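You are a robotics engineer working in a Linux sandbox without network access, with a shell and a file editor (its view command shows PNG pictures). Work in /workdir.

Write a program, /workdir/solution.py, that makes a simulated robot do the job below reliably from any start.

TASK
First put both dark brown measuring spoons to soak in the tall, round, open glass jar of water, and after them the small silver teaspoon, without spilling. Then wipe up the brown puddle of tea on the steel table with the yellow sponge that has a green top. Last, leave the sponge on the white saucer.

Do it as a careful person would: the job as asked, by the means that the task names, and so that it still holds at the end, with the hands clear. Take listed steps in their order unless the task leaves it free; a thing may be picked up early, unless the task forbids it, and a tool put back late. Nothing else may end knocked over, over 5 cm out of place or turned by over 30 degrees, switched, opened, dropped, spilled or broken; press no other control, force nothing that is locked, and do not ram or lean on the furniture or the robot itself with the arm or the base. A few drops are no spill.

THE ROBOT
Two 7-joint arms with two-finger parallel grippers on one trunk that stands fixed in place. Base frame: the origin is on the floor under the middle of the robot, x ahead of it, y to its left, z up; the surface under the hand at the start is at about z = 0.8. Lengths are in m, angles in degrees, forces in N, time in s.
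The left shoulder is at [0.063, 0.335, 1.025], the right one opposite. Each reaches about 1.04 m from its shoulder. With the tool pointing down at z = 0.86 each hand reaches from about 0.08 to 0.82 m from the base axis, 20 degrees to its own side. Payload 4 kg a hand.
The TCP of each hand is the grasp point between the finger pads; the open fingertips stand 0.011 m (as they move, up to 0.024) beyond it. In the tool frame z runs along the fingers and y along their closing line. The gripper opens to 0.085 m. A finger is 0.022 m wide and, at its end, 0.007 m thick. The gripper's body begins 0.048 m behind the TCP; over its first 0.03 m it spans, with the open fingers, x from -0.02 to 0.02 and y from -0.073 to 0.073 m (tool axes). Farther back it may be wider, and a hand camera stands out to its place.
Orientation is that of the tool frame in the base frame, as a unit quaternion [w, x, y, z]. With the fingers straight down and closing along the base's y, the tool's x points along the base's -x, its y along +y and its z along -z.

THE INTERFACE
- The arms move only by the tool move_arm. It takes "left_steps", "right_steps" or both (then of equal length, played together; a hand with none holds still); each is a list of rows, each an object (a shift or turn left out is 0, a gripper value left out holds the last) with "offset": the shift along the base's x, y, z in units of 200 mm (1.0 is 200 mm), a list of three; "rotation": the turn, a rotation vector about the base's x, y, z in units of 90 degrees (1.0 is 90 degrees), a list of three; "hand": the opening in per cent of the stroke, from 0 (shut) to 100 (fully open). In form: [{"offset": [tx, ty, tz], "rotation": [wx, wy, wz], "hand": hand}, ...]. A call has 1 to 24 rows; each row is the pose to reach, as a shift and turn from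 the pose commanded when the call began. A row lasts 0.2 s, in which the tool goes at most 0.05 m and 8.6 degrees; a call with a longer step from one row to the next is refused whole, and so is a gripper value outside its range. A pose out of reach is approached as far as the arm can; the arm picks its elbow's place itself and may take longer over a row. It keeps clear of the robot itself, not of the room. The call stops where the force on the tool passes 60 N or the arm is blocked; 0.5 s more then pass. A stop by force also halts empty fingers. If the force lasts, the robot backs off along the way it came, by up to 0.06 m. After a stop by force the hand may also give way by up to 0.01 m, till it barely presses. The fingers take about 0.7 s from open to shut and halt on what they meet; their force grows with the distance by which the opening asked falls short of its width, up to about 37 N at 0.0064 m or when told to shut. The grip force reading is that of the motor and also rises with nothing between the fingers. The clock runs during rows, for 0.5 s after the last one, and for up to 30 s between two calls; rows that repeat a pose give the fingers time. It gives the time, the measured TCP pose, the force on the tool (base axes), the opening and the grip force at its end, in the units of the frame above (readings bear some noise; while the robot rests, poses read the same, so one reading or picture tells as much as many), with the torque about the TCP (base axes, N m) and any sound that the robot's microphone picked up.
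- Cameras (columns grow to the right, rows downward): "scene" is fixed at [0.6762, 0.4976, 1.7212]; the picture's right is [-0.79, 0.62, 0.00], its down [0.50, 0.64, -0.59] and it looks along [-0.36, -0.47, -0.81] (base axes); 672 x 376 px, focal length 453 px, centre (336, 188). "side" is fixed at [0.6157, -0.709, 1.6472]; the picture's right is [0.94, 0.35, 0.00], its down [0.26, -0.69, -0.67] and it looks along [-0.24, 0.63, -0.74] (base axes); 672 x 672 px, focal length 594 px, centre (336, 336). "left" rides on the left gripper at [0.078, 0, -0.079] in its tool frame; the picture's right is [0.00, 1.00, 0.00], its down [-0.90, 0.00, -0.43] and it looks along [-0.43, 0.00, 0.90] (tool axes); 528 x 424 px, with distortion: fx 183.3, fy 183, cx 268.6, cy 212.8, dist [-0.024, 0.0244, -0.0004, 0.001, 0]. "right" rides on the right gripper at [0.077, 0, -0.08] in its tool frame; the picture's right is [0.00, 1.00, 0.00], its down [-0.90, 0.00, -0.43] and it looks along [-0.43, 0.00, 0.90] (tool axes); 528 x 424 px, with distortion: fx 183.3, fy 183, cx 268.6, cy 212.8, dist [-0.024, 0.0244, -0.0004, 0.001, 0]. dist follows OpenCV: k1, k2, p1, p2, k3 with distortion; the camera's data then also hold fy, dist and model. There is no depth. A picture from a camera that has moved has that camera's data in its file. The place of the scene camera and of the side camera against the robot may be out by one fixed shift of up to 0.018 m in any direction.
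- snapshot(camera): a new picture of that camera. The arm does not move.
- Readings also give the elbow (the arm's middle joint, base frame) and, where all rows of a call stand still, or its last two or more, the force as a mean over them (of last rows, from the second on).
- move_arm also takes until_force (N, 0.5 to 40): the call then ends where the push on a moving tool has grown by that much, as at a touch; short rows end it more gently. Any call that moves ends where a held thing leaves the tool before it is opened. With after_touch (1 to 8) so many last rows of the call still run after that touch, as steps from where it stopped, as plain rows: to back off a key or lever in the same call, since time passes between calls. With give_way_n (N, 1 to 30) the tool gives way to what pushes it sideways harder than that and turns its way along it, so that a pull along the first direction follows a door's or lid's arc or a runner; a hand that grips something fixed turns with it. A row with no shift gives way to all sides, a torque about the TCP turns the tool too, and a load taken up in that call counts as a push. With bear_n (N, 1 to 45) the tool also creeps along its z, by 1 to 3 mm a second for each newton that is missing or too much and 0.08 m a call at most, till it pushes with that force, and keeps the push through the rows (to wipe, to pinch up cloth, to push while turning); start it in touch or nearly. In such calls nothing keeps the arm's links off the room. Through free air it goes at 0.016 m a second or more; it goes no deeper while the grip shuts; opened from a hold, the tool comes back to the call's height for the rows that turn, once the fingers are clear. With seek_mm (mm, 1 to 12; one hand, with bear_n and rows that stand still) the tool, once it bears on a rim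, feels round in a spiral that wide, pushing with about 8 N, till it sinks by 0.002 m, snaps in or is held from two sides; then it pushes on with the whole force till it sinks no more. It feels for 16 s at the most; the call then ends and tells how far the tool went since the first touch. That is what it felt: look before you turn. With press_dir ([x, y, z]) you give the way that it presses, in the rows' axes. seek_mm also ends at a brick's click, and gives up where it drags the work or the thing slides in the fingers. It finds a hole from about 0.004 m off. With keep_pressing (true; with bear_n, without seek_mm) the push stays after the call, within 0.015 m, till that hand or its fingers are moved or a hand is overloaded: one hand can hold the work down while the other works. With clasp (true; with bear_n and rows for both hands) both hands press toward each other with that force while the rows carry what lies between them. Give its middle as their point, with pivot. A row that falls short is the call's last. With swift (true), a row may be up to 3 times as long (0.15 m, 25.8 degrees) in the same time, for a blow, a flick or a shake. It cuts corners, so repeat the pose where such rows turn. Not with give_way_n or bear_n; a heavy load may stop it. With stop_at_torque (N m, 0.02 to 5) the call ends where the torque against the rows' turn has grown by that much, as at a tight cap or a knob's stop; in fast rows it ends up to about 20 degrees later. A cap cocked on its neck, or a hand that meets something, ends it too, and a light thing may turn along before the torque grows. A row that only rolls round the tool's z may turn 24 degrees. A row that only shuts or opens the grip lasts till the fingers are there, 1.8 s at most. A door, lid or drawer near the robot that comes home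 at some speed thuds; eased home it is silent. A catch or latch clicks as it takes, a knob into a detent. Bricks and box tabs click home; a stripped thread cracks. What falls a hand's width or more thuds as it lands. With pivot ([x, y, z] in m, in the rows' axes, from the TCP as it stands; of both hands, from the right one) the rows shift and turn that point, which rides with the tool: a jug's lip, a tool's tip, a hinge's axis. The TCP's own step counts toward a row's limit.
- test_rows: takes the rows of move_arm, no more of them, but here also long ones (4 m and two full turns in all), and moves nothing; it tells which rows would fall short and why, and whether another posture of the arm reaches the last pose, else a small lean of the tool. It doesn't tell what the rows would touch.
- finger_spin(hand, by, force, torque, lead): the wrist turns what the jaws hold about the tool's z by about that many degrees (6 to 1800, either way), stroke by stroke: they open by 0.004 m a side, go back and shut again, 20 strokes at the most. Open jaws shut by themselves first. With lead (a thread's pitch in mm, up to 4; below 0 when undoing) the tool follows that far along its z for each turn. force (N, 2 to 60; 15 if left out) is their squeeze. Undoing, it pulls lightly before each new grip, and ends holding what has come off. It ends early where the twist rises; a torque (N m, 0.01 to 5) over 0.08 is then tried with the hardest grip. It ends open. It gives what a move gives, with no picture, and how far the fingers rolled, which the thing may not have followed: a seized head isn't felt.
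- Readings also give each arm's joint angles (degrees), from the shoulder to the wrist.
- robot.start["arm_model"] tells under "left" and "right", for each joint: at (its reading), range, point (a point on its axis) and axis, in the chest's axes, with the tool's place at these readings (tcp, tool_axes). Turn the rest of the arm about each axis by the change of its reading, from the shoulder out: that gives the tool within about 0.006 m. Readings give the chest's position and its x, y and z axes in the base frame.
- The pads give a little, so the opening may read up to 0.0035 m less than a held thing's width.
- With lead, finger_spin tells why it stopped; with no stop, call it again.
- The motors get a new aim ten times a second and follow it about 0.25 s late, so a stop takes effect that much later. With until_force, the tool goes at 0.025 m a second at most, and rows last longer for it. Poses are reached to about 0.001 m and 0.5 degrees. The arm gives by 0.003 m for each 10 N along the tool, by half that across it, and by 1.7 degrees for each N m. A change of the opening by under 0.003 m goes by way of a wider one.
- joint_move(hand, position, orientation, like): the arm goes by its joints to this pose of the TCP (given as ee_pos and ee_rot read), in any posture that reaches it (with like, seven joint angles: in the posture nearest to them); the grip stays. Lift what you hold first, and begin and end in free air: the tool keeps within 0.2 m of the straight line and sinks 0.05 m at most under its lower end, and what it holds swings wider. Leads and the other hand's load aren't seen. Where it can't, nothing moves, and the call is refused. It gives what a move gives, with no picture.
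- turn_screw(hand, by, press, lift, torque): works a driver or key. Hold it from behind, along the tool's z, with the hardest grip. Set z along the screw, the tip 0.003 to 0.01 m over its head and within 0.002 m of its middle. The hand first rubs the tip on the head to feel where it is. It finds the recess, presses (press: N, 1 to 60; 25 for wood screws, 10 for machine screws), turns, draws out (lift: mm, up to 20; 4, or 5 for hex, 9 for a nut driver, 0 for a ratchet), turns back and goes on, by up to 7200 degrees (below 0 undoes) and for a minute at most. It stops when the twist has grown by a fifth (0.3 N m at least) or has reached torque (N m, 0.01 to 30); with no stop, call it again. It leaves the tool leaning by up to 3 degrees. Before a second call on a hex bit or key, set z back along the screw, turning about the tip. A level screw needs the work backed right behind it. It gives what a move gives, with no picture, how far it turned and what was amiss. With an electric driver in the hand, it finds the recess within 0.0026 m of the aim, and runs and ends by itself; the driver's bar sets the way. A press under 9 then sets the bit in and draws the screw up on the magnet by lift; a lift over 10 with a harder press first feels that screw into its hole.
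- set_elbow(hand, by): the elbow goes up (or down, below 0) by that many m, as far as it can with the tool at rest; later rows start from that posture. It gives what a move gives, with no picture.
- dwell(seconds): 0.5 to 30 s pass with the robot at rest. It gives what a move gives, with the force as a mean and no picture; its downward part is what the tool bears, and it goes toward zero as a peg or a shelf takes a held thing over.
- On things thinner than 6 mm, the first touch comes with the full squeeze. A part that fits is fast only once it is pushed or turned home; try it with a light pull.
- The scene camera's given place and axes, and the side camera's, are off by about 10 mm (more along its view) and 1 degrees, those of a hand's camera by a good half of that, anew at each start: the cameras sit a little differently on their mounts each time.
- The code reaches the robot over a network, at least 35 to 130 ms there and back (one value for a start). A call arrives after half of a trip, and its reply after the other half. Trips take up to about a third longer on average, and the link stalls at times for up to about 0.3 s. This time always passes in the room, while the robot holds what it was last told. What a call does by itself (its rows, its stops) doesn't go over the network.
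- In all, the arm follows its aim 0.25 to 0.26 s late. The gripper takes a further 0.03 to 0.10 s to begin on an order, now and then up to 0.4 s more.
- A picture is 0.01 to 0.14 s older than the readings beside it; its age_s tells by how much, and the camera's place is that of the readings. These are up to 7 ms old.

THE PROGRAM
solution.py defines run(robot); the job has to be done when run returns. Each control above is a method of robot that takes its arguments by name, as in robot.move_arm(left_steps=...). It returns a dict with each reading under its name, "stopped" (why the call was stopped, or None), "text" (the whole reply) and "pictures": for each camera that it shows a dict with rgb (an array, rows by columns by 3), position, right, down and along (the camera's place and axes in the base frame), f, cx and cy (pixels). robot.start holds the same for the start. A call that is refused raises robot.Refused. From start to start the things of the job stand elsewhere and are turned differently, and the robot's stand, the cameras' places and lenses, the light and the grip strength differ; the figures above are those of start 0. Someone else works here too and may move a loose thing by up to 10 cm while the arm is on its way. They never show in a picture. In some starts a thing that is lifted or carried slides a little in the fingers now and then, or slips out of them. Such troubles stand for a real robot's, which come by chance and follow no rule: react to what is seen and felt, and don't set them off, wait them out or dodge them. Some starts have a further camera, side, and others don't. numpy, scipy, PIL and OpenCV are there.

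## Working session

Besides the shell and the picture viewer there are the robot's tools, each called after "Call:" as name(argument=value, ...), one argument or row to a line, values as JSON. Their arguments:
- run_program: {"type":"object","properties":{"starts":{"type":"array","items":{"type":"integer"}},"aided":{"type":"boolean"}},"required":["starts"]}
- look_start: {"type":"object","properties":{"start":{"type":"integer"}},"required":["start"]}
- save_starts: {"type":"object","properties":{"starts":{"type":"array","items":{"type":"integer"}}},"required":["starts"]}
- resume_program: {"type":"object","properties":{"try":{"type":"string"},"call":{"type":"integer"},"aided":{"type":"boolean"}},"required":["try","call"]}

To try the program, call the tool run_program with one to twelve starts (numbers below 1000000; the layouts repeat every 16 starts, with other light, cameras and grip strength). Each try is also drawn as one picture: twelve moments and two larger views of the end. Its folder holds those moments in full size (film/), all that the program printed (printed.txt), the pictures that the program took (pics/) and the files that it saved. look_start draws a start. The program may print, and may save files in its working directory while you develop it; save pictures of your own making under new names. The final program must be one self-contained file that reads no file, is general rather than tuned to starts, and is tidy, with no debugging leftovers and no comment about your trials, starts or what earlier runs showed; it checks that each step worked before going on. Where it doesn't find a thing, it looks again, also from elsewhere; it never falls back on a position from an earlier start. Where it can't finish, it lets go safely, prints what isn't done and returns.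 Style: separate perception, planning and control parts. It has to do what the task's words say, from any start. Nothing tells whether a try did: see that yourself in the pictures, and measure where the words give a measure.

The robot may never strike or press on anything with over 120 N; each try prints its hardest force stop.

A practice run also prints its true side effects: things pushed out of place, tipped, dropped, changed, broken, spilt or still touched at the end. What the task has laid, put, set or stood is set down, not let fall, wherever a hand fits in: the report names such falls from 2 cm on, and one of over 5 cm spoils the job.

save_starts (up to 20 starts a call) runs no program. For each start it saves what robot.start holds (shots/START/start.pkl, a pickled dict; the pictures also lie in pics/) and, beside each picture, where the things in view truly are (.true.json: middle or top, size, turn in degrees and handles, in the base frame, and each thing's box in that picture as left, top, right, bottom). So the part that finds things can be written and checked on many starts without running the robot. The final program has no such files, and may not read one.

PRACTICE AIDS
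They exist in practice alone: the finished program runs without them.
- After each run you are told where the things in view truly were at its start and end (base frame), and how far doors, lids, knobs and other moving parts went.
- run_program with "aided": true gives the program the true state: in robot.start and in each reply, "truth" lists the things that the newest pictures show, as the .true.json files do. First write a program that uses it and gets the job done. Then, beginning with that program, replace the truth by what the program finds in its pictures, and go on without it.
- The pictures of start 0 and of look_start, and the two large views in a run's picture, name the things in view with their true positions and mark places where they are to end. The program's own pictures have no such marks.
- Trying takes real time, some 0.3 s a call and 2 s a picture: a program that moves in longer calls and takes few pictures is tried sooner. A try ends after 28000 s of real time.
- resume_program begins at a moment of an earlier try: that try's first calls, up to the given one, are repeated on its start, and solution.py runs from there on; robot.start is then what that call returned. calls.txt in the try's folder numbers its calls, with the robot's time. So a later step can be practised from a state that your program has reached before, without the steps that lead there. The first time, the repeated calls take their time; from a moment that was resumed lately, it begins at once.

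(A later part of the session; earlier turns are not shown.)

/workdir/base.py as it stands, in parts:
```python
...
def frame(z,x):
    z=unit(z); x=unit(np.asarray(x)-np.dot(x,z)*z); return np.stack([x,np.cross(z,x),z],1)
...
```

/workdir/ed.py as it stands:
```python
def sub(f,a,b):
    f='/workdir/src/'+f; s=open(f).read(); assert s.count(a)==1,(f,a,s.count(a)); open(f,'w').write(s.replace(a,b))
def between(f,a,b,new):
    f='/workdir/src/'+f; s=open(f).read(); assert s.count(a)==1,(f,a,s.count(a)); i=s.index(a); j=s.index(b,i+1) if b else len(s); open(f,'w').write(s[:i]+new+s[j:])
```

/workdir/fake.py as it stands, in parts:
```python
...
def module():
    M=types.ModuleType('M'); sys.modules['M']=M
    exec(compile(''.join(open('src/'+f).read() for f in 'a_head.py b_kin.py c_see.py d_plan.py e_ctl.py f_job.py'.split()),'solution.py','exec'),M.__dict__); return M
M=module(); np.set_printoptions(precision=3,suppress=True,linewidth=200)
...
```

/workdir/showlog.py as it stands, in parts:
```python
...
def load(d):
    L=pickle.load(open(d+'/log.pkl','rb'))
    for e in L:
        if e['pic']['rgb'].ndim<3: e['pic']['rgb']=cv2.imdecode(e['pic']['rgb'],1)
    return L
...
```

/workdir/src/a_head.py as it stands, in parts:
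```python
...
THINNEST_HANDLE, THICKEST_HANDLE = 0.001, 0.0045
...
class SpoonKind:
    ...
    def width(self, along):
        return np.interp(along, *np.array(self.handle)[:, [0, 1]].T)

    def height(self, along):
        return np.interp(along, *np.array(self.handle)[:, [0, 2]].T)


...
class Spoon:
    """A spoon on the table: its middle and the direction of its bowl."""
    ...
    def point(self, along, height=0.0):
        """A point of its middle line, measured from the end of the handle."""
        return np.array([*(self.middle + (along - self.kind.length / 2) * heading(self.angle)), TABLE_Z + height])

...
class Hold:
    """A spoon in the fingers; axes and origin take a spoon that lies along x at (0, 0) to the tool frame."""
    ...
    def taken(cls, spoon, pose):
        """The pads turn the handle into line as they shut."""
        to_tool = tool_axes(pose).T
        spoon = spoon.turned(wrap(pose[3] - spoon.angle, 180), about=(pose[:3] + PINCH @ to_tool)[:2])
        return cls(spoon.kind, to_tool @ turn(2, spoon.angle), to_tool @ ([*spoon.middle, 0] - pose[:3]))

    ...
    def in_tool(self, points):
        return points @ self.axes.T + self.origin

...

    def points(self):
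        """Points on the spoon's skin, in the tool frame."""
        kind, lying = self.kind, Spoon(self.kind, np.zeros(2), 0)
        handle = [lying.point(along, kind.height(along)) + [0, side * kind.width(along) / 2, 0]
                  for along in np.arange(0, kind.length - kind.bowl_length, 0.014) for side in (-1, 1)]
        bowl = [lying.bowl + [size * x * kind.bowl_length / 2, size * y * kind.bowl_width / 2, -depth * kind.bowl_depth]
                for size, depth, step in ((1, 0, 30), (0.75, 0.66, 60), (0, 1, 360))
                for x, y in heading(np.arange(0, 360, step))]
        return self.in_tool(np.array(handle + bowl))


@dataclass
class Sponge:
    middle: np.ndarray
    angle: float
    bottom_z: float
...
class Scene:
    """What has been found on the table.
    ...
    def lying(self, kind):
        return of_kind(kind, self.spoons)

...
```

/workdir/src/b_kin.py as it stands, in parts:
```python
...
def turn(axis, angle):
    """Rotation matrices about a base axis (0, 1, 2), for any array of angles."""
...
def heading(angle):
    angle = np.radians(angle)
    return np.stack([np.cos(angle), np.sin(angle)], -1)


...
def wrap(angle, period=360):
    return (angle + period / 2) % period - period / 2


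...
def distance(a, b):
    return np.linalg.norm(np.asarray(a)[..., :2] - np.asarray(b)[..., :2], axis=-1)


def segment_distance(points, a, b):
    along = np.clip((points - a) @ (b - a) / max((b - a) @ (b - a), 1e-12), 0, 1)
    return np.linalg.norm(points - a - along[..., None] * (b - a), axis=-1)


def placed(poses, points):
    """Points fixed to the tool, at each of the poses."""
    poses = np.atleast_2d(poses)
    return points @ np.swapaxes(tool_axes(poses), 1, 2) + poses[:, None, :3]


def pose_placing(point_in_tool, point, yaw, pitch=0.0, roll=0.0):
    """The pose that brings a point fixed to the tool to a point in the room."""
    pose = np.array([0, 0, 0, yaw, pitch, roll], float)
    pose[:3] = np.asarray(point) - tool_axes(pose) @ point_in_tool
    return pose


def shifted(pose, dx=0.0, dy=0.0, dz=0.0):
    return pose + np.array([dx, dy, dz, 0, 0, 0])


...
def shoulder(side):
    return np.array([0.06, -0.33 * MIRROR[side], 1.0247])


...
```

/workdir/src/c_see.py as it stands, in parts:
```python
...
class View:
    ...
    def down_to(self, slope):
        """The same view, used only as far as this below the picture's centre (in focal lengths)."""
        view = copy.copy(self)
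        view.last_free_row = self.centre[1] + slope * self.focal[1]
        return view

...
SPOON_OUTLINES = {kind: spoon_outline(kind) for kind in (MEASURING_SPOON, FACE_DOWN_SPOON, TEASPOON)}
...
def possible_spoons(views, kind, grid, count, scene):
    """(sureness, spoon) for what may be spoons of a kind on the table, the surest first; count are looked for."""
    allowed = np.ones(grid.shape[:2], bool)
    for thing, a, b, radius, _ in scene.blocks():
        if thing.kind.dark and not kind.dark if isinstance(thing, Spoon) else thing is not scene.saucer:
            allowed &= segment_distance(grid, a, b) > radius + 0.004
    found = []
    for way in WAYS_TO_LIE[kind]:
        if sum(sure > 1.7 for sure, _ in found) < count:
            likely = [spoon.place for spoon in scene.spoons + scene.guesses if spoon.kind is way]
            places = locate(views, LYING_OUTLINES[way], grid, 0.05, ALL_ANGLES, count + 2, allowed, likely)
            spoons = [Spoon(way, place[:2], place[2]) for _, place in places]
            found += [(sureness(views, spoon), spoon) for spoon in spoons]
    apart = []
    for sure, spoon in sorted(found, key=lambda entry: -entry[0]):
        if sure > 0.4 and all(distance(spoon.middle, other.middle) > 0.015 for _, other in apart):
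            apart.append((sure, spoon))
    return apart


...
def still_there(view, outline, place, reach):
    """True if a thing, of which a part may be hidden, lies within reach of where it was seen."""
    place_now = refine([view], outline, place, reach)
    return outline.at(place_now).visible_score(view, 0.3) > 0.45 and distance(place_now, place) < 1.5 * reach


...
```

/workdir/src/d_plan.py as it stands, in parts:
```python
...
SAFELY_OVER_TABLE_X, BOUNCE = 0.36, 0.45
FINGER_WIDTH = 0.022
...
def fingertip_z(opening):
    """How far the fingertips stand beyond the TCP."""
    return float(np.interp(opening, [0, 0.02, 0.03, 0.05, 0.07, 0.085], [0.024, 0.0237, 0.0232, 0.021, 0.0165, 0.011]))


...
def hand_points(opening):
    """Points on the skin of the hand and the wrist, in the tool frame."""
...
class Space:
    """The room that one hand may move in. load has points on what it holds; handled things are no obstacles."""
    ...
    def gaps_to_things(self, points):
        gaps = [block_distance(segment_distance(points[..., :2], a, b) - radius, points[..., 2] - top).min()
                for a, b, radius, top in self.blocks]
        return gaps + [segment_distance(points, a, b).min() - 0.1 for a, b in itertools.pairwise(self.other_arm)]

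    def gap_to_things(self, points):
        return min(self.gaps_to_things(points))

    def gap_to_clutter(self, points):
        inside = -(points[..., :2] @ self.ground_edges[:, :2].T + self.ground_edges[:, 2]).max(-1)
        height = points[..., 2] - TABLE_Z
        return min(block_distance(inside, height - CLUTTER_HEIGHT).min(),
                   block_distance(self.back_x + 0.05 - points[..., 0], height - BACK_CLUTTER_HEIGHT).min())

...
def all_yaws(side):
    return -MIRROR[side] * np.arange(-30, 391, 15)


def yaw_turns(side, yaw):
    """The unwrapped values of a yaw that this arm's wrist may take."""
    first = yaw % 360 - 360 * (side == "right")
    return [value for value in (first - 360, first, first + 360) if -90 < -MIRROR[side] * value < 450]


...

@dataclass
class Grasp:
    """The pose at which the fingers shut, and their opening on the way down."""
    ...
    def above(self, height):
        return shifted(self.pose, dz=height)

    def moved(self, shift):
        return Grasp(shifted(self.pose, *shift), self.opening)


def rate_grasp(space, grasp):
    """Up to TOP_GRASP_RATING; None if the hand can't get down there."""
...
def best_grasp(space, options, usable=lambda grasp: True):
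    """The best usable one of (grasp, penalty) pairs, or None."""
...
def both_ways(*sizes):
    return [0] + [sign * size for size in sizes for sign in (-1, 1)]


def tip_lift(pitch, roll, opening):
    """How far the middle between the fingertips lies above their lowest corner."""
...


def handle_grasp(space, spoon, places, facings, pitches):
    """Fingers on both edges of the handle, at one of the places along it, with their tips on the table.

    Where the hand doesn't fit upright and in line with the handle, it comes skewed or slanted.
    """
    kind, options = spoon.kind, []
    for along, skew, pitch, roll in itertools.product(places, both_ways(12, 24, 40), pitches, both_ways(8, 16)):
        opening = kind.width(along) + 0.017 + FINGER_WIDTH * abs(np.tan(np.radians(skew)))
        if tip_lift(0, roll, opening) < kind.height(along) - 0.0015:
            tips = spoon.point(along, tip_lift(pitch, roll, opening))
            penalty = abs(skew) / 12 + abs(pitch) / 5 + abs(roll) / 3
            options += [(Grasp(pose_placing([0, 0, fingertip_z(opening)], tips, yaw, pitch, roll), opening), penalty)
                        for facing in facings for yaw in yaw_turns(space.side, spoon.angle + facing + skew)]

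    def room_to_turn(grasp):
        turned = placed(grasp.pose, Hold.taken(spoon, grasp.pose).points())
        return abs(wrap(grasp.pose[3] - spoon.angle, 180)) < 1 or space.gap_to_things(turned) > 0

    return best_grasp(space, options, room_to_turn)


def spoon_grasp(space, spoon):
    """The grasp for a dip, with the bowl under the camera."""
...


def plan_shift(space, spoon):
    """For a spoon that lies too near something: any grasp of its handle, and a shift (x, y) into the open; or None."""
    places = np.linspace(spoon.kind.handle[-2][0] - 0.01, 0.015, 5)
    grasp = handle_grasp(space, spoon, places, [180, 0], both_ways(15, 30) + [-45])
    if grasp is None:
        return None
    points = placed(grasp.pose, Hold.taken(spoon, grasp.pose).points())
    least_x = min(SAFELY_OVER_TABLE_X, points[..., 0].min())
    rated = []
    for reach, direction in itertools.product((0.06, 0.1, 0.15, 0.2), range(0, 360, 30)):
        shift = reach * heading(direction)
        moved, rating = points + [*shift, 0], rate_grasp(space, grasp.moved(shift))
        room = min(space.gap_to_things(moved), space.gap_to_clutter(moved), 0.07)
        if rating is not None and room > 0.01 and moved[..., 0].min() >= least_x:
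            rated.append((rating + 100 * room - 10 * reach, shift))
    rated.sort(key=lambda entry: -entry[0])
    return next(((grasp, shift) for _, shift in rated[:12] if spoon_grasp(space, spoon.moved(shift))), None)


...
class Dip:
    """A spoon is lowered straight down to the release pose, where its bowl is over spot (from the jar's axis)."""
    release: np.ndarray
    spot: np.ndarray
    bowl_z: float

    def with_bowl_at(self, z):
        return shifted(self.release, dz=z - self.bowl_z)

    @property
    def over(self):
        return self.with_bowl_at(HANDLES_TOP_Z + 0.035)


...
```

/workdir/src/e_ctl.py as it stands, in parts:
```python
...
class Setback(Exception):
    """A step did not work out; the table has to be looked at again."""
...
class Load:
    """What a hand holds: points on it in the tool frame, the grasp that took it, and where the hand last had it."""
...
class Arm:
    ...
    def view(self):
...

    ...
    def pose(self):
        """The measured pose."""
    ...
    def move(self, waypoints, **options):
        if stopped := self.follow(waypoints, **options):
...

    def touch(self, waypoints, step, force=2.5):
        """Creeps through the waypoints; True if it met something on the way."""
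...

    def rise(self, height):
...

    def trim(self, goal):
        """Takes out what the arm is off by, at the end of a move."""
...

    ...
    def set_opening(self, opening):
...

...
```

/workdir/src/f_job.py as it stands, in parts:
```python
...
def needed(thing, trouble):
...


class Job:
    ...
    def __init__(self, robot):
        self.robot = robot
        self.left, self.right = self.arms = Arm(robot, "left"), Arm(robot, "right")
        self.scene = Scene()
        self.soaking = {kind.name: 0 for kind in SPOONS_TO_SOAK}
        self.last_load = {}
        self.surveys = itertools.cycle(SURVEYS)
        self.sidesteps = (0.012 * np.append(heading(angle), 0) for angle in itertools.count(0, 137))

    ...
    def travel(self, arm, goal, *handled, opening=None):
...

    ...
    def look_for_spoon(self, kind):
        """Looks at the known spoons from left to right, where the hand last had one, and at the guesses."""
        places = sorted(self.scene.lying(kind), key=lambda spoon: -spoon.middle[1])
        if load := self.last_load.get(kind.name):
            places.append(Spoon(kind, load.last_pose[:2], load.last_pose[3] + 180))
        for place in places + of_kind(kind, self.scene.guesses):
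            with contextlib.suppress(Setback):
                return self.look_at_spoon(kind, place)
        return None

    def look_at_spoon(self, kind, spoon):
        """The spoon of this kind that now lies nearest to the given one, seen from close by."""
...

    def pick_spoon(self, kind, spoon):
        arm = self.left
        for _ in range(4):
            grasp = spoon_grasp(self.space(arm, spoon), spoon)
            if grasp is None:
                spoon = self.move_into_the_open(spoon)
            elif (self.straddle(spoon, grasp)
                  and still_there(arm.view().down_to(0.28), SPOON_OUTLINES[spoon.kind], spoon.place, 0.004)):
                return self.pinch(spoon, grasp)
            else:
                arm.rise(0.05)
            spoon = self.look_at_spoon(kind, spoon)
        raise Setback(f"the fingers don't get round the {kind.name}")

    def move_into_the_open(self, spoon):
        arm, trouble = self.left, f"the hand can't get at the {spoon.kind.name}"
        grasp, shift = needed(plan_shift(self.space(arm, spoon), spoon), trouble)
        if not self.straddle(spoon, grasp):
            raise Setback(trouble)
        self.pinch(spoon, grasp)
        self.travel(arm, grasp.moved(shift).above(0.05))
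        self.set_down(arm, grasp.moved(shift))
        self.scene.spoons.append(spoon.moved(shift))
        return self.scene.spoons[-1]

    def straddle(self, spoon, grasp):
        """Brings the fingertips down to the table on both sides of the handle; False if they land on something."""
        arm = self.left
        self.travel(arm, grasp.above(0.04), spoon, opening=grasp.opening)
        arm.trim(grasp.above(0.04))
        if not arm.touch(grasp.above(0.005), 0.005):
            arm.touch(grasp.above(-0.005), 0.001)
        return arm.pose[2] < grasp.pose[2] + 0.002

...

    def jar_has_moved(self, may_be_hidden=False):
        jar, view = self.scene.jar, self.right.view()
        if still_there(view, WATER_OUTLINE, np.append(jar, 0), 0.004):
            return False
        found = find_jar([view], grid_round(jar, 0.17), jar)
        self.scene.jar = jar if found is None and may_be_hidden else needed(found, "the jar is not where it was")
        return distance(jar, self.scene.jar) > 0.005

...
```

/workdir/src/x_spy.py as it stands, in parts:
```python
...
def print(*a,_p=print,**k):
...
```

```bash
cd /workdir && cat > /tmp/e2.py <<'EOF'
import sys; sys.path.insert(0,'/workdir')
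from ed import *
between('d_plan.py','def plan_shift(space, spoon):','@dataclass\nclass Dip','''def bowl_hook(space, spoon):
    """The shut fingertips in the hollow of the bowl; None for a spoon that lies face down."""
    def hook(yaw, pitch, roll):
        tips = spoon.point(spoon.kind.bowl_at, 0.004 + tip_lift(pitch, roll, 0))
        return Grasp(pose_placing([0, 0, fingertip_z(0)], tips, yaw, pitch, roll), 0.0)

    options = [(hook(yaw, pitch, roll), abs(wrap(yaw - spoon.angle, 180)) / 90 + abs(pitch) / 10 + abs(roll) / 10)
               for yaw, pitch, roll in itertools.product(all_yaws(space.side), both_ways(15, 30), both_ways(15, 30))]
    return best_grasp(space, options) if spoon.kind.bowl_depth > 0 else None


def plan_drag(space, spoon):
    """For a spoon that lies too near something: a hold on it, and a shift along the table into the open; or None."""
    places = np.linspace(spoon.kind.handle[-2][0] - 0.01, 0.015, 5)
    grasps = bowl_hook(space, spoon), handle_grasp(space, spoon, places, [180, 0], both_ways(15, 30) + [-45])
    rated = []
    for grasp in filter(None, grasps):
        hold = Hold.taken(spoon, grasp.pose).points() if grasp.opening else None
        points, hand = spoon.points() if hold is None else placed(grasp.pose, hold)[0], placed(grasp.pose, hand_points(grasp.opening))[0]
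        least_x = min(SAFELY_OVER_TABLE_X, points[:, 0].min())
        for reach, direction in itertools.product((0.06, 0.1, 0.15), range(0, 360, 30)):
            shift = reach * heading(direction)
            way = np.linspace([0, 0, 0], [*shift, 0], 12)[:, None]
            moved, rating = points + way[-1], rate_grasp(space, grasp.moved(shift))
            room = min(space.gap_to_things(moved), space.gap_to_clutter(moved), 0.07)
            if rating is not None and room > 0.01 and moved[:, 0].min() >= least_x:
                scraping = max(np.max(np.minimum(space.gaps_to_things(part), 0.002) - space.gaps_to_things(part + way)) for part in (points, hand))
                if scraping < 0.006:
                    rated.append((rating + 100 * room - 10 * reach - 1000 * scraping, grasp, shift))
    rated.sort(key=lambda entry: -entry[0])
    return next(((grasp, shift) for _, grasp, shift in rated[:12] if spoon_grasp(space, spoon.moved(shift))), None)


''')
sub('a_head.py','''    @property
    def end(self):
        return self.point(0, self.kind.height(0))
''','''    def points(self):
        """Points on its skin."""
        kind = self.kind
        handle = [(along, side * kind.width(along) / 2, kind.height(along))
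                  for along in np.arange(0, kind.length - kind.bowl_length, 0.014) for side in (-1, 1)]
        bowl = [(kind.bowl_at + size * x * kind.bowl_length / 2, size * y * kind.bowl_width / 2,
                 kind.bowl_height - depth * kind.bowl_depth)
                for size, depth, step in ((1, 0, 30), (0.75, 0.66, 60), (0, 1, 360))
                for x, y in heading(np.arange(0, 360, step))]
        return np.array(handle + bowl) @ turn(2, self.angle).T + self.point(0)

    @property
    def end(self):
        return self.point(0, self.kind.height(0))
''')
between('a_head.py','''    def points(self):
        """Points on the spoon's skin, in the tool frame."""''','@dataclass\nclass Sponge','''    def points(self):
        return self.in_tool(Spoon(self.kind, np.zeros(2), 0).points())


''')
EOF
python /tmp/e2.py; sed -i 's/plan_shift/plan_drag/' src/x_spy.py
cat > t33.py <<'EOF'
"""the stuck spoons of the drop tests"""
import fake,pickle,numpy as np,time,sys
M=fake.M
K={'measuring spoon':M.MEASURING_SPOON,'measuring spoon down':M.FACE_DOWN_SPOON,'teaspoon':M.TEASPOON}
def scene(e):
    s=e['scene']; sc=M.Scene(jar=s['jar'],saucer=s['saucer'],puddle=s['puddle'],open_ground=s['open_ground'])
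    sc.spoons=[M.Spoon(K[x['kind']],x['middle'],x['angle']) for x in s['spoons']]
    if s['sponge']: sc.sponge=M.Sponge(**s['sponge'])
    return sc
other=np.array([M.shoulder('right'),[0.15,-0.35,1.43],[0.45,-0.42,1.44],[0.45,-0.42,1.13]])
if __name__=='__main__':
  for run in ('024_start58','024_start60','024_start65','021_start51'):
    L=pickle.load(open(f'runs/{run}/log.pkl','rb'))
    idx=[i for i,e in enumerate(L) if e['tag']=='look_at_spoon' and i+1<len(L) and L[i+1]['tag']=='sweep']
    for i in idx[:1]+idx[-2:]:
        sc=scene(L[i+1]); print(run,i,'jar',sc.jar,[(t['name'][:5],t['centre'],t['yaw'],t['tilt']) for t in L[i]['truth'] if 'spoon' in t['name']])
        for sp in sc.spoons:
            space=M.Space(sc,'left',other,None,(sp,)); t=time.process_time()
            g=M.spoon_grasp(space,sp); d=M.plan_drag(space,sp)
            print('   ',sp.kind.name,sp.kind.bowl_depth>0,sp.place,'gap %.3f'%space.gap_to_things(sp.points()),'grasp',g and g.pose[3:],'hook',M.bowl_hook(space,sp) is not None,'drag',d,'%.1fs'%(time.process_time()-t))
EOF
python t33.py
```

```text
024_start58 24 jar [0.581 0.08 ] [('measu', [0.414, 0.144, 0.805], 20.0, 7), ('measu', [0.419, 0.128, 0.803], 0.0, 6), ('teasp', [0.434, 0.432, 0.807], 96.0, 0)]
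    teaspoon True [ 0.434  0.432 96.033] gap 0.176 grasp [276.033   0.      0.   ] hook True drag (Grasp(pose=array([ 0.429,  0.479,  0.828, 90.   ,  0.   ,  0.   ]), opening=0.0), array([-0.052, -0.03 ])) 1.2s
    measuring spoon True [ 0.419  0.128 -0.253] gap -0.009 grasp None hook True drag (Grasp(pose=array([ 0.488,  0.126,  0.83 , 15.   , 15.   ,  0.   ]), opening=0.0), array([-0.  , -0.06])) 7.8s
    measuring spoon True [ 0.414  0.144 20.642] gap -0.009 grasp None hook True drag (Grasp(pose=array([ 0.485,  0.17 ,  0.828, 15.   ,  0.   ,  0.   ]), opening=0.0), array([0. , 0.1])) 7.8s
024_start58 134 jar [0.581 0.08 ] [('measu', [0.414, 0.144, 0.805], 20.0, 7), ('measu', [0.419, 0.128, 0.803], 0.0, 6), ('teasp', [0.434, 0.432, 0.807], 96.0, 0)]
    teaspoon True [ 0.434  0.432 96.243] gap 0.176 grasp [276.243   0.      0.   ] hook True drag (Grasp(pose=array([ 0.429,  0.479,  0.828, 90.   ,  0.   ,  0.   ]), opening=0.0), array([-0.052, -0.03 ])) 1.1s
    measuring spoon True [ 0.419  0.128 -0.352] gap -0.009 grasp None hook True drag (Grasp(pose=array([ 0.488,  0.126,  0.83 , 15.   , 15.   ,  0.   ]), opening=0.0), array([-0.  , -0.06])) 6.8s
    measuring spoon True [ 0.414  0.144 20.964] gap -0.009 grasp None hook True drag (Grasp(pose=array([ 0.484,  0.171,  0.828, 15.   ,  0.   ,  0.   ]), opening=0.0), array([0. , 0.1])) 7.3s
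024_start58 145 jar [0.581 0.08 ] [('measu', [0.414, 0.144, 0.805], 20.0, 7), ('measu', [0.419, 0.128, 0.803], 0.0, 6), ('teasp', [0.434, 0.432, 0.807], 96.0, 0)]
    teaspoon True [ 0.434  0.433 96.555] gap 0.177 grasp [276.555   0.      0.   ] hook True drag (Grasp(pose=array([  0.429,   0.48 ,   0.828, 270.   ,   0.   ,   0.   ]), opening=0.0), array([-0.052, -0.03 ])) 1.2s
    measuring spoon True [ 0.42   0.128 -0.716] gap -0.010 grasp None hook True drag (Grasp(pose=array([ 0.489,  0.125,  0.83 , 15.   , 15.   ,  0.   ]), opening=0.0), array([-0.  , -0.06])) 7.5s
    measuring spoon True [ 0.414  0.145 20.276] gap -0.009 grasp None hook True drag (Grasp(pose=array([ 0.484,  0.171,  0.828, 15.   ,  0.   ,  0.   ]), opening=0.0), array([0. , 0.1])) 6.6s
024_start60 24 jar [0.628 0.034] [('measu', [0.446, 0.141, 0.811], -4.0, 180), ('measu', [0.407, 0.118, 0.803], -7.0, 6), ('teasp', [0.469, 0.539, 0.807], 176.0, 0)]
    measuring spoon True [ 0.405  0.117 -7.593] gap 0.001 grasp None hook True drag None 5.4s
    measuring spoon False [  0.446   0.141 355.75 ] gap 0.003 grasp None hook False drag None 1.6s
024_start60 134 jar [0.628 0.034] [('measu', [0.446, 0.141, 0.811], -4.0, 180), ('measu', [0.407, 0.118, 0.803], -7.0, 6), ('teasp', [0.469, 0.539, 0.807], 176.0, 0)]
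    measuring spoon True [  0.404   0.118 352.491] gap 0.001 grasp None hook True drag None 5.3s
    measuring spoon False [  0.446   0.141 355.692] gap 0.004 grasp None hook False drag None 1.4s
024_start60 145 jar [0.628 0.034] [('measu', [0.446, 0.141, 0.811], -4.0, 180), ('measu', [0.407, 0.118, 0.803], -7.0, 6), ('teasp', [0.469, 0.539, 0.807], 176.0, 0)]
    teaspoon True [  0.47    0.539 174.906] gap 0.341 grasp [354.906   0.      0.   ] hook True drag (Grasp(pose=array([  0.467,   0.54 ,   0.824, 354.906,   0.   ,   0.   ]), opening=np.float64(0.022884615384615385)), array([ 0.03 , -0.052])) 1.0s
    measuring spoon False [  0.446   0.141 355.586] gap 0.003 grasp None hook False drag None 1.5s
    measuring spoon True [  0.405   0.118 352.344] gap 0.001 grasp None hook True drag None 5.5s
024_start65 26 jar [ 0.502 -0.013] [('measu', [0.391, 0.062, 0.813], 79.0, 12), ('measu', [0.369, 0.128, 0.803], 0.0, 6), ('teasp', [0.392, 0.393, 0.807], 130.0, 0)]
    measuring spoon False [  0.328   0.129 352.454] gap -0.010 grasp None hook False drag (Grasp(pose=array([  0.248,   0.14 ,   0.823, 172.454,   0.   ,   0.   ]), opening=np.float64(0.036184782608695655)), array([-0.  , -0.06])) 0.6s
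    teaspoon True [  0.392   0.393 129.272] gap 0.144 grasp [309.272   0.      0.   ] hook True drag (Grasp(pose=array([  0.391,   0.396,   0.824, 309.272,   0.   ,   0.   ]), opening=np.float64(0.022884615384615385)), array([-0.  , -0.06])) 1.2s
    measuring spoon True [ 0.37   0.128 -0.089] gap -0.010 grasp None hook True drag (Grasp(pose=array([  0.445,   0.128,   0.828, 180.   ,   0.   ,   0.   ]), opening=0.0), array([0.  , 0.15])) 5.6s
024_start65 179 jar [ 0.503 -0.013] [('measu', [0.501, -0.023, 0.886], 101.0, 61), ('measu', [0.521, -0.018, 0.898], 92.0, 106), ('teasp', [0.552, 0.037, 0.807], 164.0, 18)]
    teaspoon True [  0.553   0.037 162.018] gap -0.004 grasp None hook False drag None 4.9s
024_start65 190 jar [ 0.502 -0.012] [('measu', [0.501, -0.023, 0.886], 101.0, 61), ('measu', [0.521, -0.018, 0.898], 92.0, 106), ('teasp', [0.552, 0.037, 0.807], 164.0, 18)]
    teaspoon True [  0.554   0.036 161.147] gap -0.005 grasp None hook False drag None 4.9s
021_start51 68 jar [0.695 0.229] [('measu', [0.694, 0.229, 0.895], 113.0, 116), ('measu', [0.73, 0.212, 0.896], 106.0, 81), ('teasp', [0.618, 0.225, 0.807], 137.0, 18)]
    teaspoon True [  0.62    0.225 135.28 ] gap -0.003 grasp None hook True drag (Grasp(pose=array([  0.582,   0.262,   0.83 , 315.   ,  15.   ,   0.   ]), opening=0.0), array([-0.05 , -0.087])) 3.6s
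021_start51 156 jar [0.695 0.229] [('measu', [0.694, 0.229, 0.895], 113.0, 116), ('measu', [0.73, 0.212, 0.896], 106.0, 81), ('teasp', [0.618, 0.225, 0.807], 137.0, 18)]
    teaspoon True [  0.618   0.226 135.363] gap -0.003 grasp None hook True drag (Grasp(pose=array([  0.58 ,   0.263,   0.83 , 315.   ,  15.   ,   0.   ]), opening=0.0), array([-0.05 , -0.087])) 3.0s
021_start51 167 jar [0.695 0.229] [('measu', [0.694, 0.229, 0.895], 113.0, 116), ('measu', [0.73, 0.212, 0.896], 106.0, 81), ('teasp', [0.618, 0.225, 0.807], 137.0, 18)]
    teaspoon True [  0.619   0.225 135.069] gap -0.002 grasp None hook True drag (Grasp(pose=array([  0.581,   0.263,   0.83 , 315.   ,  15.   ,   0.   ]), opening=0.0), array([-0.05 , -0.087])) 3.6s
```

```bash
cd /workdir && cat > t34.py <<'EOF'
from t33 import *
import itertools
for run,i,k in(('024_start60',24,0),('024_start65',179,0)):
    L=pickle.load(open(f'runs/{run}/log.pkl','rb')); sc=scene(L[i+1]); sp=sc.spoons[k]; space=M.Space(sc,'left',other,None,(sp,))
    places = np.linspace(sp.kind.handle[-2][0] - 0.01, 0.015, 5)
    gs=M.bowl_hook(space,sp), M.handle_grasp(space, sp, places, [180, 0], M.both_ways(15, 30) + [-45]); print(run,sp.place,gs, sc.sponge, space.back_x)
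    for g in filter(None,gs):
        points=sp.points(); hand=M.placed(g.pose,M.hand_points(g.opening))[0]
        for reach,d in itertools.product((0.06,0.1),range(0,360,30)):
            shift=reach*M.heading(d); way=np.linspace([0,0,0],[*shift,0],12)[:,None]; moved=points+way[-1]
            print(reach,d,M.rate_grasp(space,g.moved(shift)),'%.3f %.3f'%(space.gap_to_things(moved),space.gap_to_clutter(moved)),[round(np.max(np.minimum(space.gaps_to_things(part), 0.002) - space.gaps_to_things(part + way)),4) for part in (points, hand)],bool(M.spoon_grasp(space,sp.moved(shift))))
EOF
python t34.py
```

```text
024_start60 [ 0.405  0.117 -7.593] (Grasp(pose=array([  0.479,   0.108,   0.828, 180.   ,   0.   ,   0.   ]), opening=0.0), None) Sponge(middle=array([ 0.46 , -0.012]), angle=np.float64(168.33163000544343), bottom_z=0.8) 0.7394167852062592
0.06 0 None -0.005 0.129 [np.float64(0.0078), np.float64(0.0325)] False
0.06 30 None -0.014 0.128 [np.float64(0.0189), np.float64(0.0191)] False
0.06 60 None -0.008 0.144 [np.float64(0.0138), np.float64(0.013)] False
0.06 90 2.056287148257613 -0.001 0.170 [np.float64(0.011), np.float64(0.0116)] True
0.06 120 None -0.005 0.201 [np.float64(0.0109), np.float64(0.0119)] True
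0.06 150 None -0.008 0.228 [np.float64(0.0107), np.float64(0.0114)] True
0.06 180 2.7129392832489962 0.005 0.244 [np.float64(0.0), np.float64(-0.0107)] True
0.06 210 3.0 0.030 0.245 [np.float64(0.0), np.float64(-0.0107)] True
0.06 240 2.759194086457078 0.009 0.229 [np.float64(0.0), np.float64(-0.0081)] True
0.06 270 None 0.007 0.203 [np.float64(0.0), np.float64(0.0101)] True
0.06 300 None 0.022 0.172 [np.float64(0.0), np.float64(0.0398)] True
0.06 330 None 0.020 0.144 [np.float64(0.0), np.float64(0.0375)] True
0.1 0 None -0.006 0.090 [np.float64(0.0078), np.float64(0.0332)] False
0.1 30 2.3453073011903385 0.004 0.090 [np.float64(0.0197), np.float64(0.0195)] False
0.1 60 3.0 0.019 0.115 [np.float64(0.0134), np.float64(0.0133)] True
0.1 90 3.0 0.039 0.160 [np.float64(0.0107), np.float64(0.0106)] True
0.1 120 3.0 0.022 0.211 [np.float64(0.011), np.float64(0.0119)] True
0.1 150 None -0.010 0.256 [np.float64(0.0109), np.float64(0.0118)] True
0.1 180 3.0 0.008 0.283 [np.float64(0.0), np.float64(-0.0107)] True
0.1 210 3.0 0.023 0.283 [np.float64(0.0), np.float64(-0.0107)] True
0.1 240 None -0.021 0.258 [np.float64(0.0232), np.float64(0.0163)] True
0.1 270 None -0.023 0.213 [np.float64(0.0254), np.float64(0.0238)] True
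0.1 300 None 0.001 0.162 [np.float64(0.0014), np.float64(0.0533)] True
0.1 330 None -0.008 0.116 [np.float64(0.0095), np.float64(0.0558)] True
024_start65 [  0.553   0.037 162.018] (None, Grasp(pose=array([  0.612,   0.018,   0.825, 162.018,  15.   ,   0.   ]), opening=np.float64(0.025625000000000002))) Sponge(middle=array([0.513, 0.152]), angle=np.float64(87.54677001593714), bottom_z=0.8) 0.6889600550964189
0.06 0 None 0.021 -0.025 [np.float64(0.0), np.float64(-0.0152)] True
0.06 30 None 0.011 -0.026 [np.float64(0.0), np.float64(-0.0152)] True
0.06 60 None -0.020 -0.016 [np.float64(0.0217), np.float64(-0.0152)] True
0.06 90 0.31466765820377196 -0.025 0.008 [np.float64(0.0271), np.float64(-0.0152)] False
0.06 120 -0.15147720195820047 -0.010 0.039 [np.float64(0.0122), np.float64(-0.0014)] False
0.06 150 None 0.017 0.068 [np.float64(0.0), np.float64(0.0236)] False
0.06 180 None -0.014 0.088 [np.float64(0.0103), np.float64(0.0371)] False
0.06 210 None -0.039 0.090 [np.float64(0.0346), np.float64(0.0348)] False
0.06 240 None -0.049 0.074 [np.float64(0.0446), np.float64(0.0079)] False
0.06 270 None -0.049 0.047 [np.float64(0.0486), np.float64(-0.0131)] False
0.06 300 None -0.036 0.016 [np.float64(0.032), np.float64(-0.0152)] False
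0.06 330 None -0.005 -0.011 [np.float64(0.0066), np.float64(-0.0152)] False
0.1 0 None 0.051 -0.064 [np.float64(0.0), np.float64(-0.0152)] True
0.1 30 None 0.029 -0.066 [np.float64(0.0), np.float64(-0.0152)] True
0.1 60 None -0.011 -0.048 [np.float64(0.0217), np.float64(-0.0152)] True
0.1 90 -0.37585227557537504 -0.030 -0.008 [np.float64(0.032), np.float64(-0.0152)] False
0.1 120 None -0.023 0.043 [np.float64(0.0254), np.float64(-0.0003)] False
0.1 150 None 0.013 0.091 [np.float64(0.0), np.float64(0.0441)] False
0.1 180 None -0.027 0.124 [np.float64(0.0225), np.float64(0.0559)] False
0.1 210 None -0.045 0.129 [np.float64(0.0502), np.float64(0.0538)] False
0.1 240 None -0.023 0.101 [np.float64(0.0455), np.float64(0.0152)] False
0.1 270 None -0.034 0.056 [np.float64(0.048), np.float64(-0.0131)] False
0.1 300 None -0.018 0.004 [np.float64(0.0322), np.float64(-0.0152)] False
0.1 330 None 0.018 -0.040 [np.float64(0.0066), np.float64(-0.0152)] True
```

```bash
cd /workdir && cat > /tmp/e3.py <<'EOF'
import sys; sys.path.insert(0,'/workdir')
from ed import *
between('d_plan.py','def handle_grasp(space, spoon, places, facings, pitches):','@dataclass\nclass Dip','''def tips_grasp(tips, opening, yaw, pitch, roll):
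    """The grasp that has the lowest corner of the fingertips as high as the given point, and their middle over it."""
    middle = tips + [0, 0, tip_lift(pitch, roll, opening)]
    return Grasp(pose_placing([0, 0, fingertip_z(opening)], middle, yaw, pitch, roll), opening)


def handle_grasps(side, spoon, places, turns, pitches):
    """(grasp, penalty) pairs with the fingers on both edges of the handle and their tips on the table."""
    for along, turned, pitch, roll in itertools.product(places, turns, pitches, both_ways(8, 16)):
        skew = abs(wrap(turned, 180))
        opening = spoon.kind.width(along) + 0.017 + FINGER_WIDTH * np.tan(np.radians(skew))
        if tip_lift(0, roll, opening) < spoon.kind.height(along) - 0.0015:
            for yaw in yaw_turns(side, spoon.angle + turned):
                yield tips_grasp(spoon.point(along), opening, yaw, pitch, roll), skew / 12 + abs(pitch) / 5 + abs(roll) / 3


def bowl_hooks(side, spoon):
    """(grasp, penalty) pairs with the shut fingertips in the hollow of the bowl, if that faces up."""
    if spoon.kind.bowl_depth > 0:
        for yaw, pitch, roll in itertools.product(all_yaws(side), both_ways(15, 30), both_ways(15, 30)):
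            yield (tips_grasp(spoon.point(spoon.kind.bowl_at, 0.005), 0.0, yaw, pitch, roll),
                   abs(wrap(yaw - spoon.angle, 180)) / 90 + abs(pitch) / 10 + abs(roll) / 10)


def spoon_grasp(space, spoon):
    """The grasp for a dip, with the bowl under the camera; skewed or slanted where the hand doesn't fit otherwise."""
    def room_to_turn(grasp):
        turned = placed(grasp.pose, Hold.taken(spoon, grasp.pose).points())
        return abs(wrap(grasp.pose[3] - spoon.angle, 180)) < 1 or space.gap_to_things(turned) > 0

    turns = [180 + skew for skew in both_ways(12, 24, 40)]
    return best_grasp(space, handle_grasps(space.side, spoon, [spoon.kind.grip_at], turns, both_ways(10, 20)), room_to_turn)


def shifts_into_the_open(space, spoon):
    """Shifts along the table that free a spoon without pushing anything else, the best first."""
    points, rated = spoon.points(), []
    least_gaps = np.minimum(space.gaps_to_things(points), 0.002) - 0.004
    for reach, direction in itertools.product((0.04, 0.06, 0.09, 0.13), range(0, 360, 20)):
        shift = reach * heading(direction)
        way = points + np.linspace([0, 0, 0], [*shift, 0], 12)[:, None]
        room = min(space.gap_to_things(way[-1]), 0.06)
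        stays_on_table = spoon.middle[0] + shift[0] > min(SAFELY_OVER_TABLE_X, spoon.middle[0]) - 0.02
        if room > 0.005 and stays_on_table and (space.gaps_to_things(way) >= least_gaps).all():
            rated.append((room + 2 * min(space.gap_to_clutter(way[-1]), 0) - reach / 8, shift))
    return [shift for _, shift in sorted(rated, key=lambda entry: -entry[0])]


def plan_drag(space, spoon):
    """For a spoon that lies too near something: a grasp, and the shift by which it drags the spoon free; or None."""
    places = np.linspace(spoon.kind.handle[-2][0] - 0.01, 0.015, 5)
    options = [*bowl_hooks(space.side, spoon), *handle_grasps(space.side, spoon, places, (0, 180), both_ways(15, 30, 45))]
    options = [(grasp, penalty) for grasp, penalty in options if rate_grasp(space, grasp) is not None]
    for shift in shifts_into_the_open(space, spoon)[:20]:
        def can_follow(grasp):
            return all(rate_grasp(space, grasp.moved(share * shift)) is not None for share in (1, 0.75, 0.5, 0.25))

        if (grasp := best_grasp(space, options, can_follow)) and spoon_grasp(space, spoon.moved(shift)):
            return grasp, shift
    return None


''')
between('f_job.py','    def pick_spoon(self, kind, spoon):','    def straddle(','''    def pick_spoon(self, kind, spoon):
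        """A spoon that touches another thing, or that the hand can't get at, is first dragged into the open."""
        arm, self.last_tried = self.left, spoon
        for careful in (True, True, False, False):
            space = self.space(arm, spoon)
            grasp = spoon_grasp(space, spoon)
            tangled = careful and space.gap_to_things(spoon.points()) < 0
            if (grasp is None or tangled) and (drag := plan_drag(space, spoon)):
                spoon = self.drag(spoon, *drag)
            elif (self.reach_down(spoon, needed(grasp, f"the hand can't get at the {kind.name}"))
                  and still_there(arm.view().down_to(0.28), SPOON_OUTLINES[spoon.kind], spoon.place, 0.004)):
                return self.pinch(spoon, grasp)
            else:
                arm.rise(0.05)
            spoon = self.look_at_spoon(kind, spoon)
        raise Setback(f"the fingers don't get round the {kind.name}")

    def drag(self, spoon, grasp, shift):
        arm = self.left
        if self.reach_down(spoon, grasp, tolerance=0.002 if grasp.opening else 0.005):
            self.shut_fingers()
            arm.move(shifted(arm.pose, *shift), step=0.006)
            arm.set_opening(grasp.opening)
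            spoon.middle = spoon.middle + shift
        arm.rise(0.05)
        return spoon

''')
between('f_job.py','    def straddle(','    def jar_has_moved','''    def reach_down(self, spoon, grasp, tolerance=0.002):
        """Lowers the fingertips till they touch; False if they land on something too early."""
        arm = self.left
        self.travel(arm, grasp.above(0.04), spoon, opening=grasp.opening)
        arm.trim(grasp.above(0.04))
        if not arm.touch(grasp.above(0.005), 0.005):
            arm.touch(grasp.above(-0.005), 0.001)
        return arm.pose[2] < grasp.pose[2] + tolerance

    def shut_fingers(self):
        """The tips reach farther as they shut, so the hand first gives them room."""
        self.left.move(shifted(self.left.pose, dz=0.0008), step=0.002)
        self.left.set_opening(0)

    def pinch(self, spoon, grasp):
        arm, kind = self.left, spoon.kind
        self.shut_fingers()
        if not THINNEST_HANDLE < arm.opening < kind.width(kind.grip_at) + 0.004:
            arm.set_opening(grasp.opening)
            raise Setback(f"the fingers missed the {kind.name}")
        hold = Hold.taken(spoon, grasp.pose)
        arm.load = self.last_load[kind.name] = Load(hold.points(), grasp, arm.pose)
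        self.scene.spoons.remove(spoon)
        arm.rise(0.05)
        return hold

''')
sub('f_job.py','''                spoon = self.drag(spoon, *drag)
''','''                self.drag(spoon, *drag)
''')
sub('f_job.py','''        arm.rise(0.05)
        return spoon

    def reach_down''','''        arm.rise(0.05)

    def reach_down''')
sub('f_job.py','''        self.last_load = {}
''','''        self.last_load, self.last_tried = {}, None
''')
sub('f_job.py','''        """Looks at the known spoons from left to right, where the hand last had one, and at the guesses."""
        places = sorted(self.scene.lying(kind), key=lambda spoon: -spoon.middle[1])
''','''        """Looks at the known spoons, where the hand last had one, and at the guesses.

        The spoons come from left to right, but one that has just been tried in vain comes last.
        """
        places = sorted(self.scene.lying(kind), key=lambda spoon: (spoon.lies_like(self.last_tried), -spoon.middle[1]))
''')
sub('a_head.py','''    def moved(self, shift):
        return Spoon(''','''    def lies_like(self, other):
        """True if both take up much the same place, as no two spoons can."""
        return (other is not None and abs(wrap(self.angle - other.angle, 180)) < 12
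                and segment_distance(self.middle, other.end[:2], other.bowl[:2]) < 0.01)

    def moved(self, shift):
        return Spoon(''')
sub('c_see.py','''        if sure > 0.4 and all(distance(spoon.middle, other.middle) > 0.015 for _, other in apart):''','''        if sure > 0.4 and not any(spoon.lies_like(other) for _, other in apart):''')
EOF
python /tmp/e3.py; sed -i "s/'hook',M.bowl_hook(space,sp) is not None,//" t33.py; python t33.py
```

```text
024_start58 24 jar [0.581 0.08 ] [('measu', [0.414, 0.144, 0.805], 20.0, 7), ('measu', [0.419, 0.128, 0.803], 0.0, 6), ('teasp', [0.434, 0.432, 0.807], 96.0, 0)]
    teaspoon True [ 0.434  0.432 96.033] gap 0.176 grasp [276.033   0.      0.   ] drag (Grasp(pose=array([ 0.438,  0.391,  0.823, 96.033,  0.   ,  0.   ]), opening=np.float64(0.0252625)), array([-0.038,  0.014])) 4.0s
    measuring spoon True [ 0.419  0.128 -0.253] gap -0.009 grasp None drag (Grasp(pose=array([ 0.488,  0.126,  0.831, 15.   , 15.   ,  0.   ]), opening=0.0), array([-0.01 , -0.059])) 3.9s
    measuring spoon True [ 0.414  0.144 20.642] gap -0.009 grasp None drag (Grasp(pose=array([ 0.485,  0.17 ,  0.829, 15.   ,  0.   ,  0.   ]), opening=0.0), array([0.065, 0.113])) 3.7s
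024_start58 134 jar [0.581 0.08 ] [('measu', [0.414, 0.144, 0.805], 20.0, 7), ('measu', [0.419, 0.128, 0.803], 0.0, 6), ('teasp', [0.434, 0.432, 0.807], 96.0, 0)]
    teaspoon True [ 0.434  0.432 96.243] gap 0.176 grasp [276.243   0.      0.   ] drag (Grasp(pose=array([ 0.439,  0.392,  0.823, 96.243,  0.   ,  0.   ]), opening=np.float64(0.0252625)), array([-0.038,  0.014])) 3.5s
    measuring spoon True [ 0.419  0.128 -0.352] gap -0.009 grasp None drag (Grasp(pose=array([ 0.488,  0.126,  0.831, 15.   , 15.   ,  0.   ]), opening=0.0), array([-0.01 , -0.059])) 3.4s
    measuring spoon True [ 0.414  0.144 20.964] gap -0.009 grasp None drag (Grasp(pose=array([ 0.484,  0.171,  0.829, 15.   ,  0.   ,  0.   ]), opening=0.0), array([0.065, 0.113])) 4.0s
024_start58 145 jar [0.581 0.08 ] [('measu', [0.414, 0.144, 0.805], 20.0, 7), ('measu', [0.419, 0.128, 0.803], 0.0, 6), ('teasp', [0.434, 0.432, 0.807], 96.0, 0)]
    teaspoon True [ 0.434  0.433 96.555] gap 0.177 grasp [276.555   0.      0.   ] drag (Grasp(pose=array([ 0.439,  0.393,  0.823, 96.555,  0.   ,  0.   ]), opening=np.float64(0.0252625)), array([-0.038,  0.014])) 3.4s
    measuring spoon True [ 0.42   0.128 -0.716] gap -0.010 grasp None drag (Grasp(pose=array([ 0.489,  0.125,  0.831, 15.   , 15.   ,  0.   ]), opening=0.0), array([-0.01 , -0.059])) 3.5s
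    measuring spoon True [ 0.414  0.145 20.276] gap -0.009 grasp None drag (Grasp(pose=array([ 0.484,  0.171,  0.829, 15.   ,  0.   ,  0.   ]), opening=0.0), array([0.065, 0.113])) 3.8s
024_start60 24 jar [0.628 0.034] [('measu', [0.446, 0.141, 0.811], -4.0, 180), ('measu', [0.407, 0.118, 0.803], -7.0, 6), ('teasp', [0.469, 0.539, 0.807], 176.0, 0)]
    measuring spoon True [ 0.405  0.117 -7.593] gap 0.001 grasp None drag (Grasp(pose=array([  0.479,   0.108,   0.829, 180.   ,   0.   ,   0.   ]), opening=0.0), array([-0.031, -0.026])) 3.9s
    measuring spoon False [  0.446   0.141 355.75 ] gap 0.003 grasp None drag None 0.5s
024_start60 134 jar [0.628 0.034] [('measu', [0.446, 0.141, 0.811], -4.0, 180), ('measu', [0.407, 0.118, 0.803], -7.0, 6), ('teasp', [0.469, 0.539, 0.807], 176.0, 0)]
    measuring spoon True [  0.404   0.118 352.491] gap 0.001 grasp None drag (Grasp(pose=array([  0.479,   0.108,   0.829, 180.   ,   0.   ,   0.   ]), opening=0.0), array([-0.031, -0.026])) 3.2s
    measuring spoon False [  0.446   0.141 355.692] gap 0.004 grasp None drag None 0.4s
024_start60 145 jar [0.628 0.034] [('measu', [0.446, 0.141, 0.811], -4.0, 180), ('measu', [0.407, 0.118, 0.803], -7.0, 6), ('teasp', [0.469, 0.539, 0.807], 176.0, 0)]
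    teaspoon True [  0.47    0.539 174.906] gap 0.341 grasp [354.906   0.      0.   ] drag (Grasp(pose=array([  0.422,   0.544,   0.829, 105.   ,   0.   ,   0.   ]), opening=0.0), array([-0.038,  0.014])) 3.4s
    measuring spoon False [  0.446   0.141 355.586] gap 0.003 grasp None drag None 0.4s
    measuring spoon True [  0.405   0.118 352.344] gap 0.001 grasp None drag (Grasp(pose=array([ 0.48 ,  0.108,  0.829, 15.   ,  0.   ,  0.   ]), opening=0.0), array([ 0.007, -0.039])) 3.4s
024_start65 26 jar [ 0.502 -0.013] [('measu', [0.391, 0.062, 0.813], 79.0, 12), ('measu', [0.369, 0.128, 0.803], 0.0, 6), ('teasp', [0.392, 0.393, 0.807], 130.0, 0)]
    measuring spoon False [  0.328   0.129 352.454] gap -0.010 grasp None drag (Grasp(pose=array([  0.254,   0.139,   0.825, 172.454,  15.   ,   0.   ]), opening=np.float64(0.036184782608695655)), array([0.023, 0.128])) 0.4s
    teaspoon True [  0.392   0.393 129.272] gap 0.144 grasp [309.272   0.      0.   ] drag (Grasp(pose=array([  0.362,   0.43 ,   0.829, 315.   ,   0.   ,   0.   ]), opening=0.0), array([-0.038,  0.014])) 3.4s
    measuring spoon True [ 0.37   0.128 -0.089] gap -0.010 grasp None drag (Grasp(pose=array([  0.445,   0.128,   0.829, 180.   ,   0.   ,   0.   ]), opening=0.0), array([-0.023,  0.128])) 3.5s
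024_start65 179 jar [ 0.503 -0.013] [('measu', [0.501, -0.023, 0.886], 101.0, 61), ('measu', [0.521, -0.018, 0.898], 92.0, 106), ('teasp', [0.552, 0.037, 0.807], 164.0, 18)]
    teaspoon True [  0.553   0.037 162.018] gap -0.004 grasp None drag (Grasp(pose=array([  0.585,   0.03 ,   0.828, 162.018,  15.   ,   8.   ]), opening=np.float64(0.024733333333333336)), array([0.038, 0.014])) 3.4s
024_start65 190 jar [ 0.502 -0.012] [('measu', [0.501, -0.023, 0.886], 101.0, 61), ('measu', [0.521, -0.018, 0.898], 92.0, 106), ('teasp', [0.552, 0.037, 0.807], 164.0, 18)]
    teaspoon True [  0.554   0.036 161.147] gap -0.005 grasp None drag (Grasp(pose=array([  0.585,   0.028,   0.828, 161.147,  15.   ,   8.   ]), opening=np.float64(0.024733333333333336)), array([0.038, 0.014])) 3.2s
021_start51 68 jar [0.695 0.229] [('measu', [0.694, 0.229, 0.895], 113.0, 116), ('measu', [0.73, 0.212, 0.896], 106.0, 81), ('teasp', [0.618, 0.225, 0.807], 137.0, 18)]
    teaspoon True [  0.62    0.225 135.28 ] gap -0.003 grasp None drag (Grasp(pose=array([  0.582,   0.262,   0.831, 315.   ,  15.   ,   0.   ]), opening=0.0), array([-0.046, -0.039])) 3.4s
021_start51 156 jar [0.695 0.229] [('measu', [0.694, 0.229, 0.895], 113.0, 116), ('measu', [0.73, 0.212, 0.896], 106.0, 81), ('teasp', [0.618, 0.225, 0.807], 137.0, 18)]
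    teaspoon True [  0.618   0.226 135.363] gap -0.003 grasp None drag (Grasp(pose=array([  0.58 ,   0.263,   0.831, 315.   ,  15.   ,   0.   ]), opening=0.0), array([-0.046, -0.039])) 3.1s
021_start51 167 jar [0.695 0.229] [('measu', [0.694, 0.229, 0.895], 113.0, 116), ('measu', [0.73, 0.212, 0.896], 106.0, 81), ('teasp', [0.618, 0.225, 0.807], 137.0, 18)]
    teaspoon True [  0.619   0.225 135.069] gap -0.002 grasp None drag (Grasp(pose=array([  0.581,   0.263,   0.831, 315.   ,  15.   ,   0.   ]), opening=0.0), array([-0.046, -0.039])) 3.0s
```

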